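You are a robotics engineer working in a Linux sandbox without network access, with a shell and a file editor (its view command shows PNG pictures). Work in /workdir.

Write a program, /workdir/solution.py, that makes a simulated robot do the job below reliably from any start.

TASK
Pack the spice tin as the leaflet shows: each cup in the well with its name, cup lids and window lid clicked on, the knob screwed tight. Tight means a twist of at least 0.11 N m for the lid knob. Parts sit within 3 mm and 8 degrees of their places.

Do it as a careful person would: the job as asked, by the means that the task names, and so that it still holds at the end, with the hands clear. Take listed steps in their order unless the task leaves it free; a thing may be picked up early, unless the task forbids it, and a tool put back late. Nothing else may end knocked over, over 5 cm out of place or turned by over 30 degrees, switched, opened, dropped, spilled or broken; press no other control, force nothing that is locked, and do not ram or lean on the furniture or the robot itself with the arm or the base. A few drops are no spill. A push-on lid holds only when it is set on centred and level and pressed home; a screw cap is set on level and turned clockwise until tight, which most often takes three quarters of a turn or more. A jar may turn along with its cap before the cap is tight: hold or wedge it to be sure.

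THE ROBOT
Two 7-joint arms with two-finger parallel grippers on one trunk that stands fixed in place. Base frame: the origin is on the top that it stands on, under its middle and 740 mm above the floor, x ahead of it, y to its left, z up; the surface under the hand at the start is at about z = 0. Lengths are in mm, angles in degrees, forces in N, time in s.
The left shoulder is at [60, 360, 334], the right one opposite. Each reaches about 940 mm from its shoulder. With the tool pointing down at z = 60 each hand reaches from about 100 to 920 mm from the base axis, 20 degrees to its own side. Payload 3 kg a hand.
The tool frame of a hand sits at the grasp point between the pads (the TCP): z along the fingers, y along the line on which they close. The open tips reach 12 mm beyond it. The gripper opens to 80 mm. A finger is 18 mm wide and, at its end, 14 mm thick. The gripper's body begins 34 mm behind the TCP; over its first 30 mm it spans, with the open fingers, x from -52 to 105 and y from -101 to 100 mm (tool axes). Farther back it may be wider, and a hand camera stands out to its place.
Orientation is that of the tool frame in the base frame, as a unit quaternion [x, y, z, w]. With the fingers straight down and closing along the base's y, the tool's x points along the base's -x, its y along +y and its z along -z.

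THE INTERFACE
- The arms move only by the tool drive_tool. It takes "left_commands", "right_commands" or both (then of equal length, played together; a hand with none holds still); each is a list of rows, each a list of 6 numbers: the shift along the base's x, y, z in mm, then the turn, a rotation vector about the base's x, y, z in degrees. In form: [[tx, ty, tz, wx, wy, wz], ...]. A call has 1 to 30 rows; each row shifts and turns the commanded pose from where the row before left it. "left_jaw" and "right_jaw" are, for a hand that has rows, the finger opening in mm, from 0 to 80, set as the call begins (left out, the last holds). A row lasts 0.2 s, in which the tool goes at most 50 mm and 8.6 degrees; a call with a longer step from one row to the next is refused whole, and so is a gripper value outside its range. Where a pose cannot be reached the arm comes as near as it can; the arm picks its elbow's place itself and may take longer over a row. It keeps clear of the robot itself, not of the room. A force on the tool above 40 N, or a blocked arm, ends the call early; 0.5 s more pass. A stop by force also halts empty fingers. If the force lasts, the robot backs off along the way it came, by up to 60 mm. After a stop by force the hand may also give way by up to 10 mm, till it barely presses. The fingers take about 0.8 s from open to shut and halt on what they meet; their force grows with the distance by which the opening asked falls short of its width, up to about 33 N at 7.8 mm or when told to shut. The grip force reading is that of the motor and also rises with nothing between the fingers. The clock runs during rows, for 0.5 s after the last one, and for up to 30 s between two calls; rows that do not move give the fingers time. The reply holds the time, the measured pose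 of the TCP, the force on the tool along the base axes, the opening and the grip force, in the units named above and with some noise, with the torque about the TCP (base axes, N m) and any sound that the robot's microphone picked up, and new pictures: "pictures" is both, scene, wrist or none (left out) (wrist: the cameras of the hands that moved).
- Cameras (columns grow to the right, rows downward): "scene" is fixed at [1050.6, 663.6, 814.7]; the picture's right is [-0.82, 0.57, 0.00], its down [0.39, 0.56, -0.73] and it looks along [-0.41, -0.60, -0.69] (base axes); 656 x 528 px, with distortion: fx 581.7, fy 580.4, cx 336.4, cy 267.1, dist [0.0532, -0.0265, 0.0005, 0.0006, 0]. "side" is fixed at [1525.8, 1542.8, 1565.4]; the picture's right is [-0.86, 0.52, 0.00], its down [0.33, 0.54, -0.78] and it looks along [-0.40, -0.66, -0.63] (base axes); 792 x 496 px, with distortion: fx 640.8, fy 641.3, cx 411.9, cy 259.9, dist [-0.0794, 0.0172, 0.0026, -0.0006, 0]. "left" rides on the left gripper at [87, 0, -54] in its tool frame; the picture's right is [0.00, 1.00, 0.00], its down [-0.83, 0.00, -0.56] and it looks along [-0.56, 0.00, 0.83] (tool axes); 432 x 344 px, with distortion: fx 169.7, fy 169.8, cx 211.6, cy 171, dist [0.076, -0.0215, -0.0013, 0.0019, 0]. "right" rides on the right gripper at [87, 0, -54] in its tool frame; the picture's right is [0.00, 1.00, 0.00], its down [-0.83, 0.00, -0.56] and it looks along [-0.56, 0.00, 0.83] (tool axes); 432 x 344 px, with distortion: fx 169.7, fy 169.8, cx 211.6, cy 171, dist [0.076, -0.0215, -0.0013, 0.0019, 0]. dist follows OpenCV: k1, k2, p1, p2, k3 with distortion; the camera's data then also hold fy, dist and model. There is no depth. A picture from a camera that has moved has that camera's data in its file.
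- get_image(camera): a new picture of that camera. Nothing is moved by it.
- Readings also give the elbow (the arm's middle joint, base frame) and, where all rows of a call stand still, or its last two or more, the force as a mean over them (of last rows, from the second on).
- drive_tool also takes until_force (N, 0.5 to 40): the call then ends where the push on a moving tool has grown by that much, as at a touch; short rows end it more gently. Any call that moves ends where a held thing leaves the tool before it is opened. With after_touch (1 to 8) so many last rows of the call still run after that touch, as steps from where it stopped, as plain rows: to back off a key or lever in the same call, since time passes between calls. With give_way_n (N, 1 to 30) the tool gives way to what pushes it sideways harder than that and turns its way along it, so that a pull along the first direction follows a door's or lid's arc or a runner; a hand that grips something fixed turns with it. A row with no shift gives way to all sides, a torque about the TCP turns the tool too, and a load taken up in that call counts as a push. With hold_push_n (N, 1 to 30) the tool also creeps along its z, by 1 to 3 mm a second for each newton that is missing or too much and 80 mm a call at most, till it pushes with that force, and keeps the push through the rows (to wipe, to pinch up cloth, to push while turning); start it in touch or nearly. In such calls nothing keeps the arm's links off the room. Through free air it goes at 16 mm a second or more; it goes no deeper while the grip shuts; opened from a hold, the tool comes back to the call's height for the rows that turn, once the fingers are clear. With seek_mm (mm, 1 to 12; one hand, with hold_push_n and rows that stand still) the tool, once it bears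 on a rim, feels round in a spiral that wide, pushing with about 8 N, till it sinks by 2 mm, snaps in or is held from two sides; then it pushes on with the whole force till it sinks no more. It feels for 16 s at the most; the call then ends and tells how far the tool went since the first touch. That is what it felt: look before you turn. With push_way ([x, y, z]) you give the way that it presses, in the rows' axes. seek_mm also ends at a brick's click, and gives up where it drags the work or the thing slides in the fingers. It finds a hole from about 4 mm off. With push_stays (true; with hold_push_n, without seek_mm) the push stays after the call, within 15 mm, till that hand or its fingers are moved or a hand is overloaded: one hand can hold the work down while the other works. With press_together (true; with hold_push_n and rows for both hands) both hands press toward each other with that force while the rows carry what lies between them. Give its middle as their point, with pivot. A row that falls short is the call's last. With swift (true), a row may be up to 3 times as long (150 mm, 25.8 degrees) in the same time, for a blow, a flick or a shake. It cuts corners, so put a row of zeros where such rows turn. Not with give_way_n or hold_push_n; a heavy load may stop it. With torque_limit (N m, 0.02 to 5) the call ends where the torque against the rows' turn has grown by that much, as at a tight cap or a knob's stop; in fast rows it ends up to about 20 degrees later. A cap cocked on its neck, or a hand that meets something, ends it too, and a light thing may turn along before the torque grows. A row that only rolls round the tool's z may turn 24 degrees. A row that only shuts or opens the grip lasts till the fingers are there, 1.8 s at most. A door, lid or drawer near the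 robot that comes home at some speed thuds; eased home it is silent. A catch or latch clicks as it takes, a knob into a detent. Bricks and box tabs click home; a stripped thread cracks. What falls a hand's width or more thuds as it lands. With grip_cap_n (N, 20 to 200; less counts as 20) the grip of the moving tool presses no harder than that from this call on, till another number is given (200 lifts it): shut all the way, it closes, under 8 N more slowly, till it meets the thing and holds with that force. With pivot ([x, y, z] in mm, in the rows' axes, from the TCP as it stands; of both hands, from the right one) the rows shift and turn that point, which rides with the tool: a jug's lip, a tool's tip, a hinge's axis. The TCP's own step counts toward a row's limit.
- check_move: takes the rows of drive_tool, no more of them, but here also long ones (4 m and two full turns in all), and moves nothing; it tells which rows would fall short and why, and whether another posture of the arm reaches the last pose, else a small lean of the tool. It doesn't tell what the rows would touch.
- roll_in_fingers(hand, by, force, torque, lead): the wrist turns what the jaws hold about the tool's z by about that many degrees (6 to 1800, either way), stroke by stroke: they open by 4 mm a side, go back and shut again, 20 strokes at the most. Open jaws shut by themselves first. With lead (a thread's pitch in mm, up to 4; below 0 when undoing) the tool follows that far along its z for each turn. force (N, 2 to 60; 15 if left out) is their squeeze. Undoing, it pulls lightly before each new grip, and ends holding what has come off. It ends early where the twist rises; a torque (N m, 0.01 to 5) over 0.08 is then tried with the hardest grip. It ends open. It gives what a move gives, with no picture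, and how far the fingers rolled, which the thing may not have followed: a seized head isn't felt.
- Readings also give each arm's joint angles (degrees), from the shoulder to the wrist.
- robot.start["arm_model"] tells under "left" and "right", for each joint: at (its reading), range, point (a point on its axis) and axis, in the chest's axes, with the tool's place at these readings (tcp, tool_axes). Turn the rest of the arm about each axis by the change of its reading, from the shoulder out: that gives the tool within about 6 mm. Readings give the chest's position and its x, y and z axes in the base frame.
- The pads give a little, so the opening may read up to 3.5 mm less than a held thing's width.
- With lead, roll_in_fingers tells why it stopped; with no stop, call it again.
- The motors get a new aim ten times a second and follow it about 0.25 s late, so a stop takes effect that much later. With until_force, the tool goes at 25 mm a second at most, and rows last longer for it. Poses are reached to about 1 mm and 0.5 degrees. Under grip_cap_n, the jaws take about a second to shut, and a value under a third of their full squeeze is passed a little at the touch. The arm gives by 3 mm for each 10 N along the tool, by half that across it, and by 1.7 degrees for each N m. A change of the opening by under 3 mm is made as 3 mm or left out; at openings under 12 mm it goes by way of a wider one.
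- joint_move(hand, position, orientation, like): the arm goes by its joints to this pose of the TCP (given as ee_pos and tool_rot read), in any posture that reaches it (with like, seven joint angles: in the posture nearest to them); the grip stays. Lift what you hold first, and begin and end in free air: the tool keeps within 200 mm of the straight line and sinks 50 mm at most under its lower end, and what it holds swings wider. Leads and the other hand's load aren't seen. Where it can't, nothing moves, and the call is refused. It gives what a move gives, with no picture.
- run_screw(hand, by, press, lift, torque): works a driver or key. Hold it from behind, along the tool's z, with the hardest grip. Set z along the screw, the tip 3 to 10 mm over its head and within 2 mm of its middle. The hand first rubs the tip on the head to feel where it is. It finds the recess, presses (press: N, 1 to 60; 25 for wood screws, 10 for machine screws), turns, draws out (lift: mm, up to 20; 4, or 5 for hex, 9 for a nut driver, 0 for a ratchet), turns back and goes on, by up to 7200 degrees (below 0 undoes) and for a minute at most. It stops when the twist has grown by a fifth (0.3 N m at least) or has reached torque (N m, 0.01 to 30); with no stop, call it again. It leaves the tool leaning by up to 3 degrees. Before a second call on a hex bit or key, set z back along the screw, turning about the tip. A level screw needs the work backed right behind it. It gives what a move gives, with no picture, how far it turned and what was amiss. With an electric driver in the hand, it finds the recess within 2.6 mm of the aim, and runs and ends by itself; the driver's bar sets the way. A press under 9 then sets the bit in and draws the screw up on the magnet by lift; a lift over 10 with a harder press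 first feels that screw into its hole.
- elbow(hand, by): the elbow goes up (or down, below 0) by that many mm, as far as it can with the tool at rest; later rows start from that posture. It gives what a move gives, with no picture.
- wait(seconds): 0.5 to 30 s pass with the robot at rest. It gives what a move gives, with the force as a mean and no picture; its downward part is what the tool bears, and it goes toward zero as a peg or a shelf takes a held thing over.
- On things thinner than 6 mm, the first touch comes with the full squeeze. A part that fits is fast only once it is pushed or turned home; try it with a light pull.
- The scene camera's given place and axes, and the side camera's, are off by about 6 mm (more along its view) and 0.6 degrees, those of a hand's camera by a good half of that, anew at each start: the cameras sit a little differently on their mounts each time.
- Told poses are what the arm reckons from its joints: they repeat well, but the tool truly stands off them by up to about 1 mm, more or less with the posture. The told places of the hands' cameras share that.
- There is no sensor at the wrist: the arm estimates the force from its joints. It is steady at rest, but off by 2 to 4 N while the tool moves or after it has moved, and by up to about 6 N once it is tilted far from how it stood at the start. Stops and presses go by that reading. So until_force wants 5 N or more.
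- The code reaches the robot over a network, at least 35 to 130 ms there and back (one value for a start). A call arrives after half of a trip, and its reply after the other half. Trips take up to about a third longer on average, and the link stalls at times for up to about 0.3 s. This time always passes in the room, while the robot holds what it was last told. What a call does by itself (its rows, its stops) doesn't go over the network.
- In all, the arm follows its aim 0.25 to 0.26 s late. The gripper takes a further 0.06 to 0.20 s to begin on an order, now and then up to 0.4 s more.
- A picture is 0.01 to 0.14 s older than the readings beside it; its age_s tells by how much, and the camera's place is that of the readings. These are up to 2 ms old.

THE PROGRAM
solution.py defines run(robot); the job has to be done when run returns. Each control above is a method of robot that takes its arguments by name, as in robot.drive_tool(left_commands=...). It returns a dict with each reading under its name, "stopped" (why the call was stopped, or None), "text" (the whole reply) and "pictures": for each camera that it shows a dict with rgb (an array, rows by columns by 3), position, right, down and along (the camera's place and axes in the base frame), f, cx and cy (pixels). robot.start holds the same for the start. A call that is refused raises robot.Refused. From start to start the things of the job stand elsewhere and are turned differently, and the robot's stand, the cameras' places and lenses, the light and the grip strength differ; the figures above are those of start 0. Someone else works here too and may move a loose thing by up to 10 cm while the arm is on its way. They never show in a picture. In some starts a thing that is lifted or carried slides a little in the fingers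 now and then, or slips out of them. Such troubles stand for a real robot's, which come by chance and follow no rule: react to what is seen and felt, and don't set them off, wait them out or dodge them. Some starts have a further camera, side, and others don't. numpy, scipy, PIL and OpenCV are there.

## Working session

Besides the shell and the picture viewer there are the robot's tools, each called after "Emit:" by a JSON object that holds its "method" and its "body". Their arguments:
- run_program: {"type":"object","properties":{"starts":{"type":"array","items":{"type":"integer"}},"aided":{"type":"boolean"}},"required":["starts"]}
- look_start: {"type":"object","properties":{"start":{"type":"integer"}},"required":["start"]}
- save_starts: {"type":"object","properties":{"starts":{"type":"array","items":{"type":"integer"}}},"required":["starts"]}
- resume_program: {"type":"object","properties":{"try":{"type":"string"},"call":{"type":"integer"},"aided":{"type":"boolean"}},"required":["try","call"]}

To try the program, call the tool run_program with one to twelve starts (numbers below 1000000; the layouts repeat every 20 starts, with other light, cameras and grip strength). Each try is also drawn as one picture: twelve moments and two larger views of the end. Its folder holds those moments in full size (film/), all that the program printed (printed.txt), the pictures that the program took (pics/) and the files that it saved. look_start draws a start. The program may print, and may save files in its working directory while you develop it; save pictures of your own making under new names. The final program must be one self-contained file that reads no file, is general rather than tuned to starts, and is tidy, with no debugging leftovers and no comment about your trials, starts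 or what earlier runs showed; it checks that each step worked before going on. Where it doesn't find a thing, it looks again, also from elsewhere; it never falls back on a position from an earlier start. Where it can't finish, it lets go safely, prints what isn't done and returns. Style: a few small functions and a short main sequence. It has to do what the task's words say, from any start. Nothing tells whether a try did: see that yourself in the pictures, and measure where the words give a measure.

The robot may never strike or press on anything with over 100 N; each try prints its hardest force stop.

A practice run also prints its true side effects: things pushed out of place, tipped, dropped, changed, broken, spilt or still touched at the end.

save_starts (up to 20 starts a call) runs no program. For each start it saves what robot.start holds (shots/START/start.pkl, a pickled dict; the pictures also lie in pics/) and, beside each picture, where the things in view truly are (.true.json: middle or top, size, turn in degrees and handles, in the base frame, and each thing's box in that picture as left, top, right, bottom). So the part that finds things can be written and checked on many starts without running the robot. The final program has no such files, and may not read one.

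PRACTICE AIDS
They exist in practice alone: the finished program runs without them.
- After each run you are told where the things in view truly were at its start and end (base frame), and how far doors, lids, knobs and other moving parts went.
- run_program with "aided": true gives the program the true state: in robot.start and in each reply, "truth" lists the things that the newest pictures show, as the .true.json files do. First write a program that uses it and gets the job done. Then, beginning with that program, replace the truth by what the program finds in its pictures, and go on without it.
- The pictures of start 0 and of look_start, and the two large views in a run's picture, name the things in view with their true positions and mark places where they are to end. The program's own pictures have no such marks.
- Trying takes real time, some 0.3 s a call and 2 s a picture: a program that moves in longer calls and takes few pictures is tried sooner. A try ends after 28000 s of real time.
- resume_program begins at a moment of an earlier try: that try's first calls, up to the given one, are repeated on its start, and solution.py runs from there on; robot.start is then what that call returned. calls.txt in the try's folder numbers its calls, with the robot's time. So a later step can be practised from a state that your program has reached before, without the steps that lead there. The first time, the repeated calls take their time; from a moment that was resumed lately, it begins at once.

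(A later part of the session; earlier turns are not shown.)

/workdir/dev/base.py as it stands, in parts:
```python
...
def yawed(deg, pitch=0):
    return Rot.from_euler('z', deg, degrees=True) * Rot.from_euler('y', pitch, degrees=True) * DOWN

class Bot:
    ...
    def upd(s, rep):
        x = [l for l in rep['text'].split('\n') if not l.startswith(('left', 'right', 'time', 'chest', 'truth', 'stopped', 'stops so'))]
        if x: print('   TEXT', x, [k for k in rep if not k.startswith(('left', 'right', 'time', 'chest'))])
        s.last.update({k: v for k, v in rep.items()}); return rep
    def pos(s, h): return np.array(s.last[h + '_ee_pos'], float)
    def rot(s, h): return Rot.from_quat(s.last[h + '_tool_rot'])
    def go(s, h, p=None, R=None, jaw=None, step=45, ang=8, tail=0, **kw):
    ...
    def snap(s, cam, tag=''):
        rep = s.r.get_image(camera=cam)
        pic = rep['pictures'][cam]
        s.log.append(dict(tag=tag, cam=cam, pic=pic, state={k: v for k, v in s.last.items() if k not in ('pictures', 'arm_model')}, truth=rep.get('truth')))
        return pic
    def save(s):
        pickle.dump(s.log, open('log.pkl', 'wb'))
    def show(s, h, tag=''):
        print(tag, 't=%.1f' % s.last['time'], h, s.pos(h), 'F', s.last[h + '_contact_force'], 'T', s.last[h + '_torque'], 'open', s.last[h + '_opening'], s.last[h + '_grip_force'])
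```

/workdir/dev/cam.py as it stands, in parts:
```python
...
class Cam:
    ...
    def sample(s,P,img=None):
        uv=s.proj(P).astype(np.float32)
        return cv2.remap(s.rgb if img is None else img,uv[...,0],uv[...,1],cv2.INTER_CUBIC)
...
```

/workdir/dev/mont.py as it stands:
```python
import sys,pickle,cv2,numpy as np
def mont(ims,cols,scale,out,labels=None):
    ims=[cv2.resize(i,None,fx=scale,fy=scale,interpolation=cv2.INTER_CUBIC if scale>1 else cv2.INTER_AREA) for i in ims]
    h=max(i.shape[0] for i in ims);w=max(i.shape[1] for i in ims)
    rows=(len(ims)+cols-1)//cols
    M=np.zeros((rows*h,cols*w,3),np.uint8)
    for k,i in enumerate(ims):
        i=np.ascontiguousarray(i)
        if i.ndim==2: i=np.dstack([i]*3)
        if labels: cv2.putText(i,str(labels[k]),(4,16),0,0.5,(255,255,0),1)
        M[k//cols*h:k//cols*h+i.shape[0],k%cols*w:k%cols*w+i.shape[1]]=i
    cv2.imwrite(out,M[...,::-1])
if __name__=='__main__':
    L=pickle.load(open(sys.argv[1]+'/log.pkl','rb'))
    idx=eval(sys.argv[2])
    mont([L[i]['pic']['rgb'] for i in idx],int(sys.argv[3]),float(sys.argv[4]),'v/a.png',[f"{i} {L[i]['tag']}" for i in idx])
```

```bash
cd /workdir; grep -v "^left\|^chest\|joint angles\|elbow" runs/010_start0/printed.txt | cut -c1-250; python3 dev/mont.py runs/010_start0 "[0,1,2,3]" 4 1.0; ls runs/010_start0 runs/010_start0/film
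```

```text
[{'name': 'spice tin', 'centre': [521.0, -90.0, 41.0], 'size': [214.0, 214.0, 82.0], 'yaw': 90.0, 'tilt': 0, 'foot_top_z': [0.0, 82.0]}]
 t=330.0 right [520.5 -89.9 124.5] F [1.4, 1.1, 1.2] T [-0.15, 0.05, 0.08] open 28.5 33.0
   TEXT ['fingers rolled: 720.0', 'strokes: 5'] ['stopped', 'text', 'stops so far', 'fingers rolled', 'strokes', 'truth', 'pictures']
time: 379.7
right_ee_pos: [522.2, -89.9, 122.1]
right_tool_rot: [0.003, 1.0, -0.008, -0.002]
right_contact_force: [0.5, 0.3, -0.9]
right_mean force: [0.45, 0.28, -0.94]
right_torque: [-0.02, 0.01, -0.08]
right_opening: 44.5
right_grip_force: 0.1
stops so far: 1, the hardest at 58 N
fingers rolled: 720.0
strokes: 5
 t=379.7 right [522.2 -89.9 122.1] F [0.5, 0.3, -0.9] T [-0.02, 0.01, -0.08] open 44.5 0.1
[{'name': 'spice tin', 'centre': [522.0, -90.0, 41.0], 'size': [214.0, 214.0, 82.0], 'yaw': 90.0, 'tilt': 0, 'foot_top_z': [0.0, 82.0]}]
   TEXT ['fingers rolled: 679.0', 'strokes: 6'] ['stopped', 'text', 'stops so far', 'fingers rolled', 'strokes', 'truth', 'pictures']
time: 437.9
right_ee_pos: [522.8, -90.1, 121.0]
right_tool_rot: [-0.528, 0.849, -0.009, -0.006]
right_contact_force: [0.1, 0.6, -1.1]
right_mean force: [0.09, 0.61, -1.12]
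right_torque: [-0.03, -0.06, -0.13]
right_opening: 44.5
right_grip_force: 0.1
stops so far: 1, the hardest at 58 N
fingers rolled: 679.0
strokes: 6
stopped: the twist at the wrist rose to the torque asked for
 t=437.9 right [522.8 -90.1 121. ] F [0.1, 0.6, -1.1] T [-0.03, -0.06, -0.13] open 44.5 0.1
[{'name': 'spice tin', 'centre': [523.0, -90.0, 41.0], 'size': [214.0, 214.0, 82.0], 'yaw': 90.0, 'tilt': 0, 'foot_top_z': [0.0, 82.0]}]
   TEXT ['fingers rolled: 2.0', 'strokes: 2'] ['stopped', 'text', 'stops so far', 'fingers rolled', 'strokes', 'truth', 'pictures']
time: 450.1
right_ee_pos: [522.8, -90.1, 121.0]
right_tool_rot: [-0.514, 0.858, -0.009, -0.006]
right_contact_force: [0.2, 1.4, -0.8]
right_mean force: [0.19, 1.42, -0.87]
right_torque: [-0.18, 0.05, -0.11]
right_opening: 44.5
right_grip_force: 0.1
stops so far: 1, the hardest at 58 N
fingers rolled: 2.0
strokes: 2
stopped: the twist at the wrist rose to the torque asked for
 t=450.1 right [522.8 -90.1 121. ] F [0.2, 1.4, -0.8] T [-0.18, 0.05, -0.11] open 44.5 0.1
[{'name': 'spice tin', 'centre': [523.0, -90.0, 41.0], 'size': [214.0, 214.0, 82.0], 'yaw': 90.0, 'tilt': 0, 'foot_top_z': [0.0, 82.0]}]
runs/010_start0:
calls.txt
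film
film.png
log.pkl
pics
printed.txt
solution.py

runs/010_start0/film:
00_294s.png
01_294s.png
02_310s.png
03_310s.png
04_326s.png
05_326s.png
06_380s.png
07_380s.png
08_438s.png
09_438s.png
10_450s.png
11_450s.png
```

View /workdir/runs/010_start0/film.png

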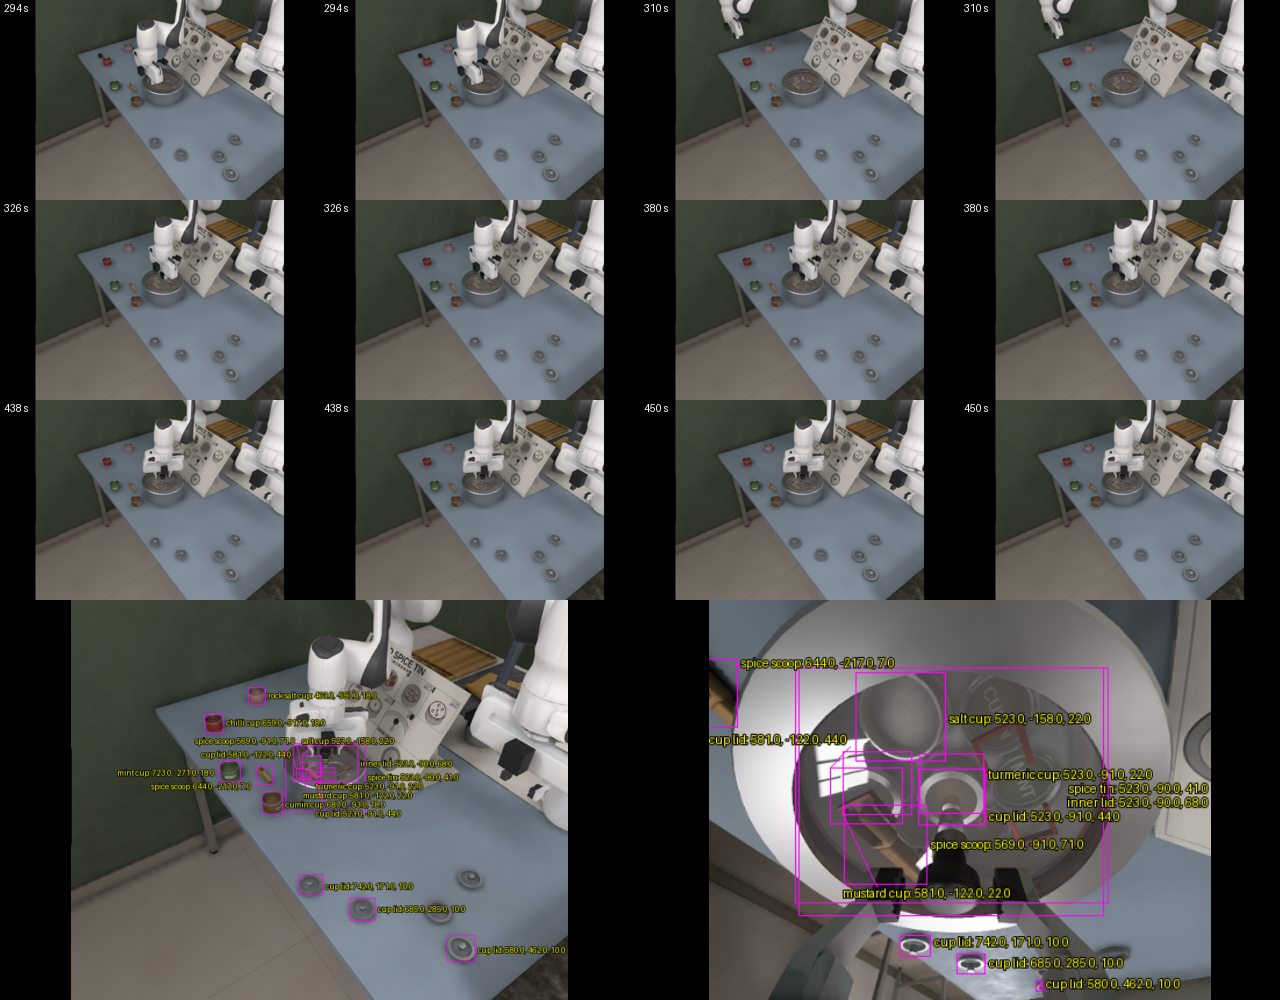

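```bash
cd /workdir; tail -3 runs/010_start0/calls.txt; cat dev/base.py > solution.py; cat >> solution.py <<'E'

def run(robot):
    b = Bot(robot)
    h = 'right'
    b.go(h, jaw=0, tail=6, grip_cap_n=200); b.show(h)
    for i in range(3):
        b.upd(robot.wait(seconds=0.5)); b.show(h)
    R = b.rot(h)
    for a in list(range(1, 8)) + list(range(8, 62, 3)):
        r = b.go(h, R=Rot.from_euler('z', -a, degrees=True) * R, tail=2)
        print(a, round((b.rot(h) * R.inv()).as_rotvec(degrees=True)[2], 1), b.last['right_torque'], r.get('heard'))
        if a % 10 == 0: b.snap(h, 'x'); print([t['yaw'] for t in b.log[-1]['truth'] if t['name'] in ('spice tin',)])
    b.go(h, jaw=45, tail=3)
    b.save()
E
```

```text
297 438.0 s get_image
298 450.1 s roll_in_fingers
299 450.2 s get_image
```

Emit:
{"method": "resume_program", "body": {"try": "010_start0", "call": 299, "aided": true}}

```text
start 0: the program ran to its end; ended at 488 s after 32 calls; force stops 0; side effects: none; picture: runs/011_start0/film.png
truly, at the start (base frame, mm): spice tin middle [520.0, -90.0, 41.0], turned 90.0 degrees; turmeric cup middle [734.0, -350.0, 18.0], turned -11.0 degrees; chilli cup middle [659.0, -517.0, 18.0], turned -80.0 degrees; mint cup middle [723.0, -271.0, 18.0], turned 160.0 degrees; cumin cup middle [687.0, -93.0, 18.0], turned -142.0 degrees; salt cup middle [695.0, -171.0, 18.0], turned 90.0 degrees; mustard cup middle [726.0, -429.0, 18.0], turned 89.0 degrees; rock salt cup middle [463.0, -597.0, 18.0], turned -69.0 degrees; inner lid middle [499.0, -338.0, 10.0], turned 90.0 degrees; spice scoop middle [644.0, -217.0, 7.0], turned 90.0 degrees; spice scoop middle [647.0, 48.0, 7.0], turned 91.0 degrees; cup lid middle [708.0, -3.0, 10.0], turned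 90.0 degrees; cup lid middle [712.0, 71.0, 10.0], turned 93.0 degrees; cup lid middle [742.0, 171.0, 10.0], turned -64.0 degrees; cup lid middle [685.0, 285.0, 10.0], turned 27.0 degrees; cup lid middle [580.0, 462.0, 10.0], turned -179.0 degrees
truly, at the end (base frame, mm): spice tin middle [522.0, -90.0, 41.0], turned 48.0 degrees; turmeric cup middle [522.0, -91.0, 22.0], turned -144.0 degrees; chilli cup middle [659.0, -517.0, 18.0], turned -80.0 degrees; mint cup middle [723.0, -271.0, 18.0], turned 160.0 degrees; cumin cup middle [687.0, -93.0, 18.0], turned -142.0 degrees; salt cup middle [477.0, -140.0, 22.0], turned 47.0 degrees; mustard cup middle [544.0, -153.0, 22.0], turned -75.0 degrees; rock salt cup middle [463.0, -597.0, 18.0], turned -69.0 degrees; inner lid middle [522.0, -90.0, 68.0], turned 47.0 degrees; spice scoop middle [644.0, -217.0, 7.0], turned 90.0 degrees; spice scoop middle [556.0, -122.0, 71.0], turned 49.0 degrees; cup lid middle [544.0, -153.0, 44.0], turned 13.0 degrees; cup lid middle [522.0, -91.0, 44.0], turned 52.0 degrees; cup lid middle [742.0, 171.0, 10.0], turned -64.0 degrees; cup lid middle [685.0, 285.0, 10.0], turned 27.0 degrees; cup lid middle [580.0, 462.0, 10.0], turned -179.0 degrees
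 t=452.6 right [522.6 -90.  121.1] F [0.1, 1.4, -0.9] T [-0.18, 0.05, -0.1] open 28.1 33.2
 t=453.7 right [522.6 -90.  121.1] F [0.2, 1.5, -0.9] T [-0.18, 0.05, -0.1] open 28.1 32.7
 t=454.9 right [522.6 -90.  121.1] F [0.1, 1.4, -0.9] T [-0.19, 0.06, -0.1] open 28.1 33.4
 t=456.0 right [522.6 -90.  121.1] F [0.1, 1.4, -0.9] T [-0.19, 0.05, -0.1] open 28.1 32.6
1 -0.5 [-0.21, 0.01, 0.08] None
2 -1.4 [-0.21, 0.06, 0.04] None
3 -2.6 [-0.2, 0.1, 0.08] None
4 -3.4 [-0.07, -0.03, 0.04] None
5 -4.5 [-0.16, 0.01, 0.2] None
6 -5.0 [-0.2, -0.03, 0.28] None
7 -6.1 [-0.17, -0.06, 0.39] None
8 -7.1 [-0.15, -0.16, 0.33] None
11 -10.3 [-0.01, -0.13, 0.38] None
14 -13.1 [0.01, 0.01, 0.28] None
17 -16.1 [-0.14, -0.15, 0.29] None
20 -19.0 [-0.07, 0.03, 0.32] None
[85.0]
23 -22.2 [-0.21, 0.0, 0.3] None
26 -25.1 [-0.06, -0.04, 0.32] None
29 -28.4 [0.0, -0.01, 0.16] None
32 -31.1 [-0.14, 0.09, 0.24] None
35 -34.2 [-0.11, -0.07, 0.25] None
38 -37.1 [-0.1, -0.01, 0.4] None
41 -39.9 [-0.04, -0.01, 0.46] None
44 -43.1 [-0.11, -0.05, 0.44] None
47 -46.1 [-0.06, 0.06, 0.25] None
50 -49.3 [-0.08, 0.05, 0.17] None
[56.0]
53 -52.2 [-0.18, 0.05, 0.39] None
56 -55.3 [-0.11, -0.07, 0.16] None
59 -58.2 [-0.08, -0.04, 0.38] None
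```

```bash
cd /workdir; cat dev/base.py > solution.py; cat >> solution.py <<'E'

def run(robot):
    b = Bot(robot)
    h = 'right'
    c = np.array([499., -338.])
    for yaw, off in ((0, (-46, 0)), (0, (0, 0)), (0, (46, 0)), (-45, (46, 0)), (-90, (46, 25)), (-90, (46, -25)), (-90, (-46, -25)), (-90, (-46, 25))):
        d = np.array([np.cos(np.radians(yaw)), np.sin(np.radians(yaw))])
        p = c + off + d * 62
        b.go(h, [*b.pos(h)[:2], 100]); b.go(h, [*p, 100], yawed(yaw)); b.go(h, [*p, 50], tail=2); b.snap(h, 'cradle')
    b.go(h, [*b.pos(h)[:2], 100])
    c = np.array([644., -217.])
    for yaw, k, z in ((0, 60, 62), (-30, 40, 62), (-90, 0, 62), (-90, -30, 62)):
        d = np.array([np.cos(np.radians(yaw)), np.sin(np.radians(yaw))])
        p = c + d * k
        b.go(h, [*b.pos(h)[:2], 100]); b.go(h, [*p, 100], yawed(yaw)); b.go(h, [*p, z], tail=2); b.snap(h, 'scoop')
    b.go(h, [*b.pos(h)[:2], 150])
    b.save()
E
```

```text
(no output)
```

Emit:
{"method": "run_program", "body": {"starts": [0], "aided": true}}

```text
start 0: the program ran to its end; ended at 50 s after 50 calls; force stops 0; side effects: none; picture: runs/012_start0/film.png
truly, at the start (base frame, mm): spice tin middle [520.0, -90.0, 41.0], turned 90.0 degrees; turmeric cup middle [734.0, -350.0, 18.0], turned -11.0 degrees; chilli cup middle [659.0, -517.0, 18.0], turned -80.0 degrees; mint cup middle [723.0, -271.0, 18.0], turned 160.0 degrees; cumin cup middle [687.0, -93.0, 18.0], turned -142.0 degrees; salt cup middle [695.0, -171.0, 18.0], turned 90.0 degrees; mustard cup middle [726.0, -429.0, 18.0], turned 89.0 degrees; rock salt cup middle [463.0, -597.0, 18.0], turned -69.0 degrees; inner lid middle [499.0, -338.0, 10.0], turned 90.0 degrees; spice scoop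 middle [644.0, -217.0, 7.0], turned 90.0 degrees; spice scoop middle [647.0, 48.0, 7.0], turned 91.0 degrees; cup lid middle [708.0, -3.0, 10.0], turned 90.0 degrees; cup lid middle [712.0, 71.0, 10.0], turned 93.0 degrees; cup lid middle [742.0, 171.0, 10.0], turned -64.0 degrees; cup lid middle [685.0, 285.0, 10.0], turned 27.0 degrees; cup lid middle [580.0, 462.0, 10.0], turned -179.0 degrees
truly, at the end (base frame, mm): spice tin middle [520.0, -90.0, 41.0], turned 90.0 degrees; turmeric cup middle [734.0, -350.0, 18.0], turned -11.0 degrees; chilli cup middle [659.0, -517.0, 18.0], turned -80.0 degrees; mint cup middle [723.0, -271.0, 18.0], turned 160.0 degrees; cumin cup middle [687.0, -93.0, 18.0], turned -142.0 degrees; salt cup middle [695.0, -171.0, 18.0], turned 90.0 degrees; mustard cup middle [726.0, -429.0, 18.0], turned 89.0 degrees; rock salt cup middle [463.0, -597.0, 18.0], turned -69.0 degrees; inner lid middle [499.0, -338.0, 10.0], turned 90.0 degrees; spice scoop middle [644.0, -217.0, 7.0], turned 90.0 degrees; spice scoop middle [647.0, 48.0, 7.0], turned 91.0 degrees; cup lid middle [708.0, -3.0, 10.0], turned 90.0 degrees; cup lid middle [712.0, 71.0, 10.0], turned 93.0 degrees; cup lid middle [742.0, 171.0, 10.0], turned -64.0 degrees; cup lid middle [685.0, 285.0, 10.0], turned 27.0 degrees; cup lid middle [580.0, 462.0, 10.0], turned -179.0 degrees
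```

```bash
cd /workdir; cat > dev/t.py <<'E'
import pickle,sys
sys.path.insert(0,'dev')
from cam import *
from mont import mont
L=pickle.load(open('runs/012_start0/log.pkl','rb'))
corr=np.load('v/corr0.npy')
C=[Cam(l['pic'],corr) for l in L]
def strip(c,cen,z,hx,hy,res=0.125):
    X,Y=np.meshgrid(cen[0]+np.arange(-hx,hx+1e-6,res),cen[1]+np.arange(-hy,hy+1e-6,res),indexing='ij')
    im=c.sample(np.dstack([X,Y,np.full_like(X,z)]))
    im=np.clip(im*1.5,0,255).astype(np.uint8)
    s=int(5/res); im[::s,::s]=255; im[1::s,::s]=255; im[::s,1::s]=255; im[int(hx/res),::4]=(0,255,0); im[::4,int(hy/res)]=(0,255,0)
    return im
mont([strip(C[0],(499-46,-338),10,20,45),strip(C[2],(499+46,-338),10,20,45),strip(C[1],(499-46,-338),10,20,45),strip(C[1],(499+46,-338),10,20,45),strip(C[6],(499-46,-338),10,20,45),strip(C[4],(499+46,-338),10,20,45),strip(C[8],(644,-217),13,20,45),strip(C[10],(644,-217),13,20,45)],2,1,'v/a.png')
E
python3 dev/t.py
```

```text
(no output)
```

View /workdir/v/a.png

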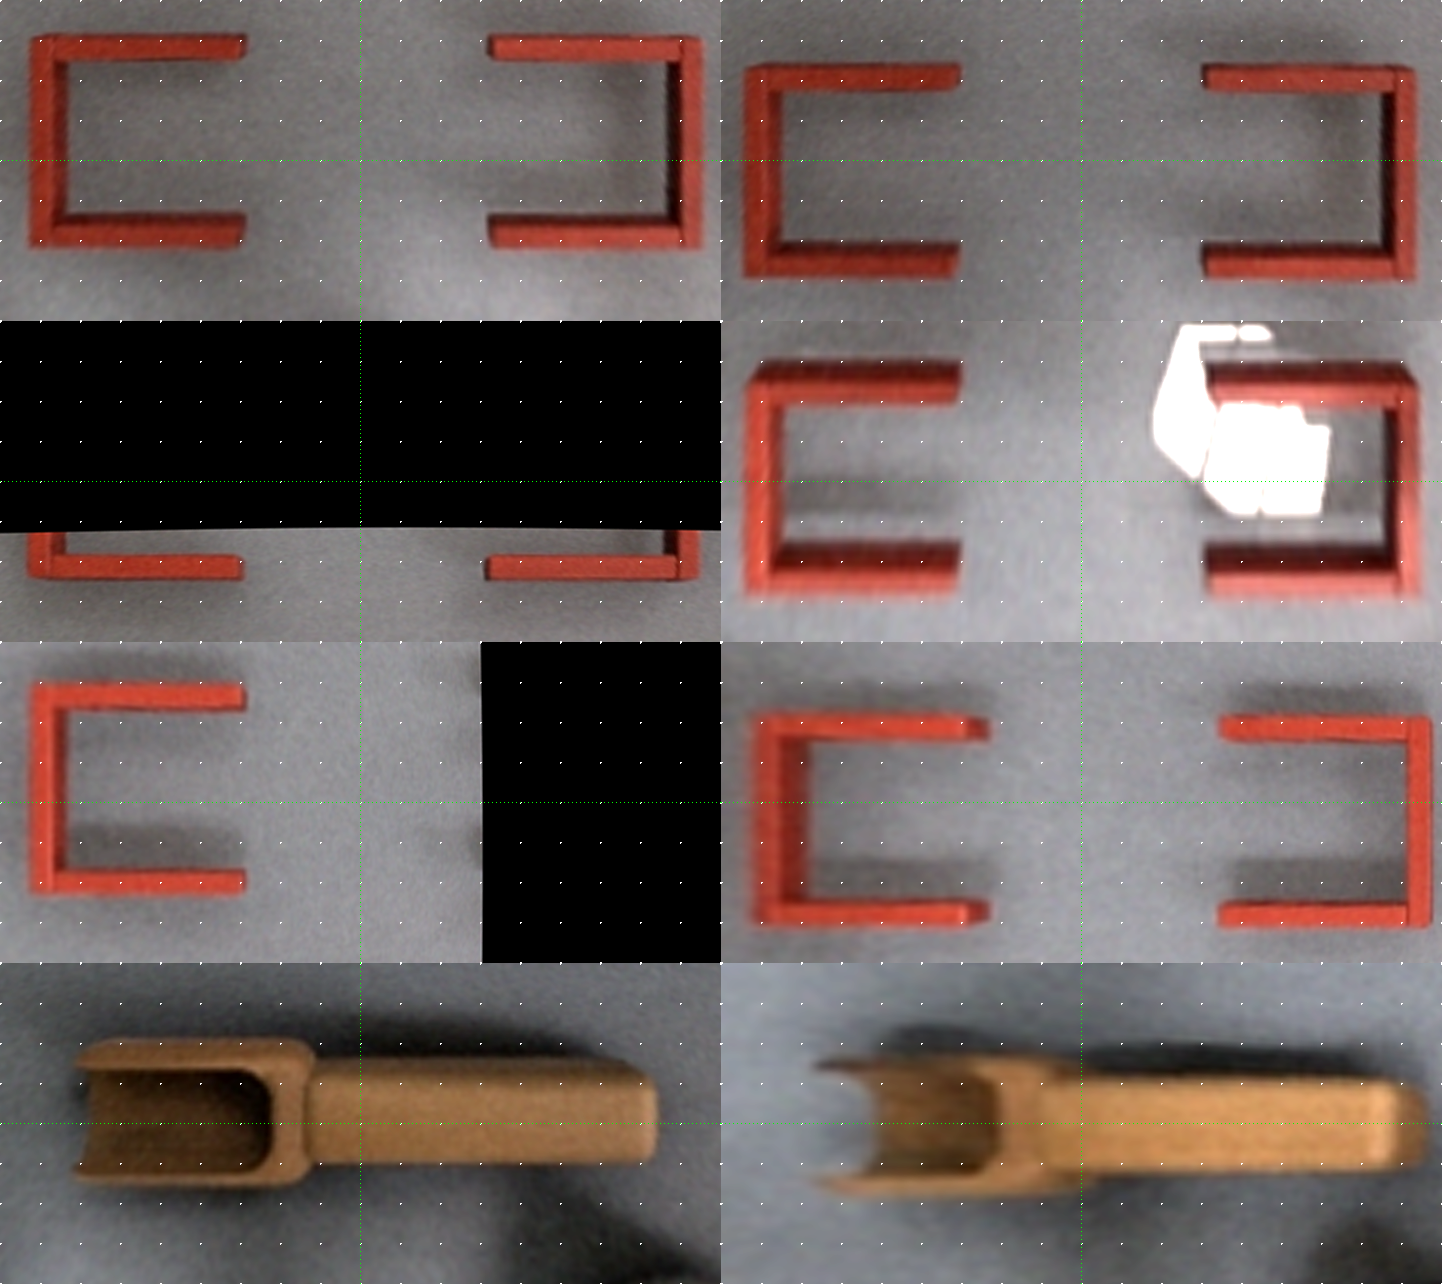

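```bash
cd /workdir; cat > dev/t.py <<'E'
import json,glob,pickle,numpy as np
for s in range(20):
    T={}
    for f in glob.glob(f'shots/{s}/pics/*.true.json'):
        d=json.load(open(f))
        d=d if isinstance(d,list) else d.get('things',d)
        for t in d: T[(t['name'],tuple(t['centre']))]=t
    st=pickle.load(open(f'shots/{s}/start.pkl','rb'))
    T=list(T.values())
    tin=[t for t in T if t['name']=='spice tin'][0]; c=np.array(tin['centre'][:2])
    g=lambda n:[(int(t['centre'][0]),int(t['centre'][1]),int(t['yaw'])) for t in T if t['name']==n]
    cups=np.array([t['centre'][:2] for t in T if t['name'].endswith(' cup')])
    print(s,g('spice tin'),g('inner lid'),[(int(t['centre'][0]-c[0]),int(t['centre'][1]-c[1]),int(t['yaw'])) for t in T if t['name']=='spice scoop'],'cupy',int(cups[:,1].min()-c[1]),'hands',np.round(st['left_ee_pos']),np.round(st['right_ee_pos']))
E
python3 dev/t.py
cat dev/base.py > solution.py; cat >> solution.py <<'E'

def run(robot):
    b = Bot(robot)
    def up(h, y): b.go(h, [480, y, 300], yawed(0))
    up('left', 360); up('right', -300)
    b.go('right', [520, -100, 280], yawed(0), tail=1); b.snap('right', 'first')
    c = np.array([t['centre'][:2] for t in b.log[-1]['truth'] if t['name'] == 'spice tin'][0])
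    for h, side in (('right', -1), ('left', 1)):
        az = np.degrees(np.arctan2(c[1] - 360 * side, c[0] - 60))
        b.go(h, [*c, 200], yawed(0))
        for k, (rel, z) in enumerate(((-80, 110), (0, 150), (90, 110), (180, 150))):
            yaw = az - side * rel
            p = c + 45 * np.array([np.cos(np.radians(yaw)), np.sin(np.radians(yaw))])
            b.go(h, [*p, z], yawed(yaw), tail=2); b.snap(h, 'cal')
        b.go(h, [*c, 200], yawed(az - side * 90)); b.go(h, [*c, 200], yawed(0))
        for x, dy in ((620, 110), (620, 300), (620, 480), (410, 480), (410, 300)):
            b.go(h, [x, c[1] + side * dy, 210], yawed(0), tail=1); b.snap(h, 'survey')
        b.go(h, [450, side * max(360, side * c[1] + 380), 330])
    b.save()
E
```

```text
0 [(520, -90, 90)] [(499, -338, 90)] [(124, -127, 90), (127, 138, 91)] cupy -507 hands [498. 217. 262.] [ 491. -249.  342.]
1 [(498, -91, 95)] [(520, -335, 90)] [(256, -259, 75), (174, 88, 99)] cupy -497 hands [612. 277. 294.] [ 530. -233.  348.]
2 [(504, -92, 86)] [(517, -336, 91)] [(140, -125, 90), (145, 140, 93)] cupy -467 hands [496. 281. 318.] [ 476. -228.  272.]
3 [(491, -41, -1)] [(520, -285, 90)] [(253, -35, 93), (271, 137, 96)] cupy -520 hands [516. 215. 314.] [ 610. -292.  329.]
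4 [(487, -84, 88)] [(520, -335, 90)] [(164, -138, 94), (162, 104, 97)] cupy -517 hands [610. 252. 252.] [ 561. -186.  355.]
5 [(508, -34, 83)] [(520, -285, 90)] [(149, -160, 90), (144, 96, 99)] cupy -563 hands [546. 230. 287.] [ 633. -254.  312.]
6 [(506, -84, 86)] [(509, -351, 92)] [(154, -177, 75), (145, 111, 91)] cupy -512 hands [567. 264. 324.] [ 472. -260.  253.]
7 [(500, -81, 93)] [(510, -317, 93)] [(236, 29, 106), (152, 133, 89)] cupy -531 hands [611. 288. 334.] [ 481. -239.  354.]
8 [(515, -191, 90)] [(456, -446, -3)] [(146, -152, 105), (134, 131, 82)] cupy -484 hands [606.  55. 288.] [ 545. -394.  335.]
9 [(507, -88, 92)] [(504, -331, 98)] [(156, -186, 93), (146, 110, 98)] cupy -534 hands [597. 245. 332.] [ 566. -229.  351.]
10 [(503, -88, 86)] [(479, -346, 92)] [(155, -46, 75), (154, 106, 82)] cupy -473 hands [518. 211. 254.] [ 574. -266.  268.]
11 [(502, -88, 92)] [(515, -323, 87)] [(146, -126, 90), (157, 178, 93)] cupy -522 hands [635. 237. 254.] [ 601. -220.  339.]
12 [(501, -97, -179)] [(520, -335, 90)] [(143, -120, 90), (149, 46, 89)] cupy -421 hands [491. 193. 286.] [ 594. -319.  289.]
13 [(499, -89, 98)] [(477, -351, 102)] [(151, -143, 92), (149, 183, 92)] cupy -521 hands [564. 185. 329.] [ 595. -331.  306.]
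14 [(491, 2, 87)] [(520, -235, 90)] [(153, -119, 90), (161, 281, -70)] cupy -476 hands [619. 287. 287.] [ 651. -256.  325.]
15 [(504, -101, 93)] [(497, -375, 2)] [(151, -100, 95), (160, 124, 94)] cupy -432 hands [531. 174. 358.] [ 556. -255.  286.]
16 [(520, -90, 90)] [(520, -335, 90)] [(129, -161, 93), (213, 451, 114)] cupy -519 hands [579. 174. 331.] [ 612. -227.  288.]
17 [(505, -92, 83)] [(520, -335, 90)] [(151, -159, 101), (158, 123, 82)] cupy -496 hands [616. 320. 356.] [ 604. -240.  253.]
18 [(513, -97, 93)] [(514, -335, 89)] [(135, -93, 95), (144, 242, 95)] cupy -454 hands [532. 173. 287.] [ 611. -280.  274.]
19 [(506, -41, 96)] [(520, -285, 90)] [(123, -377, 4), (138, 128, 90)] cupy -502 hands [541. 270. 279.] [ 619. -169.  359.]
```

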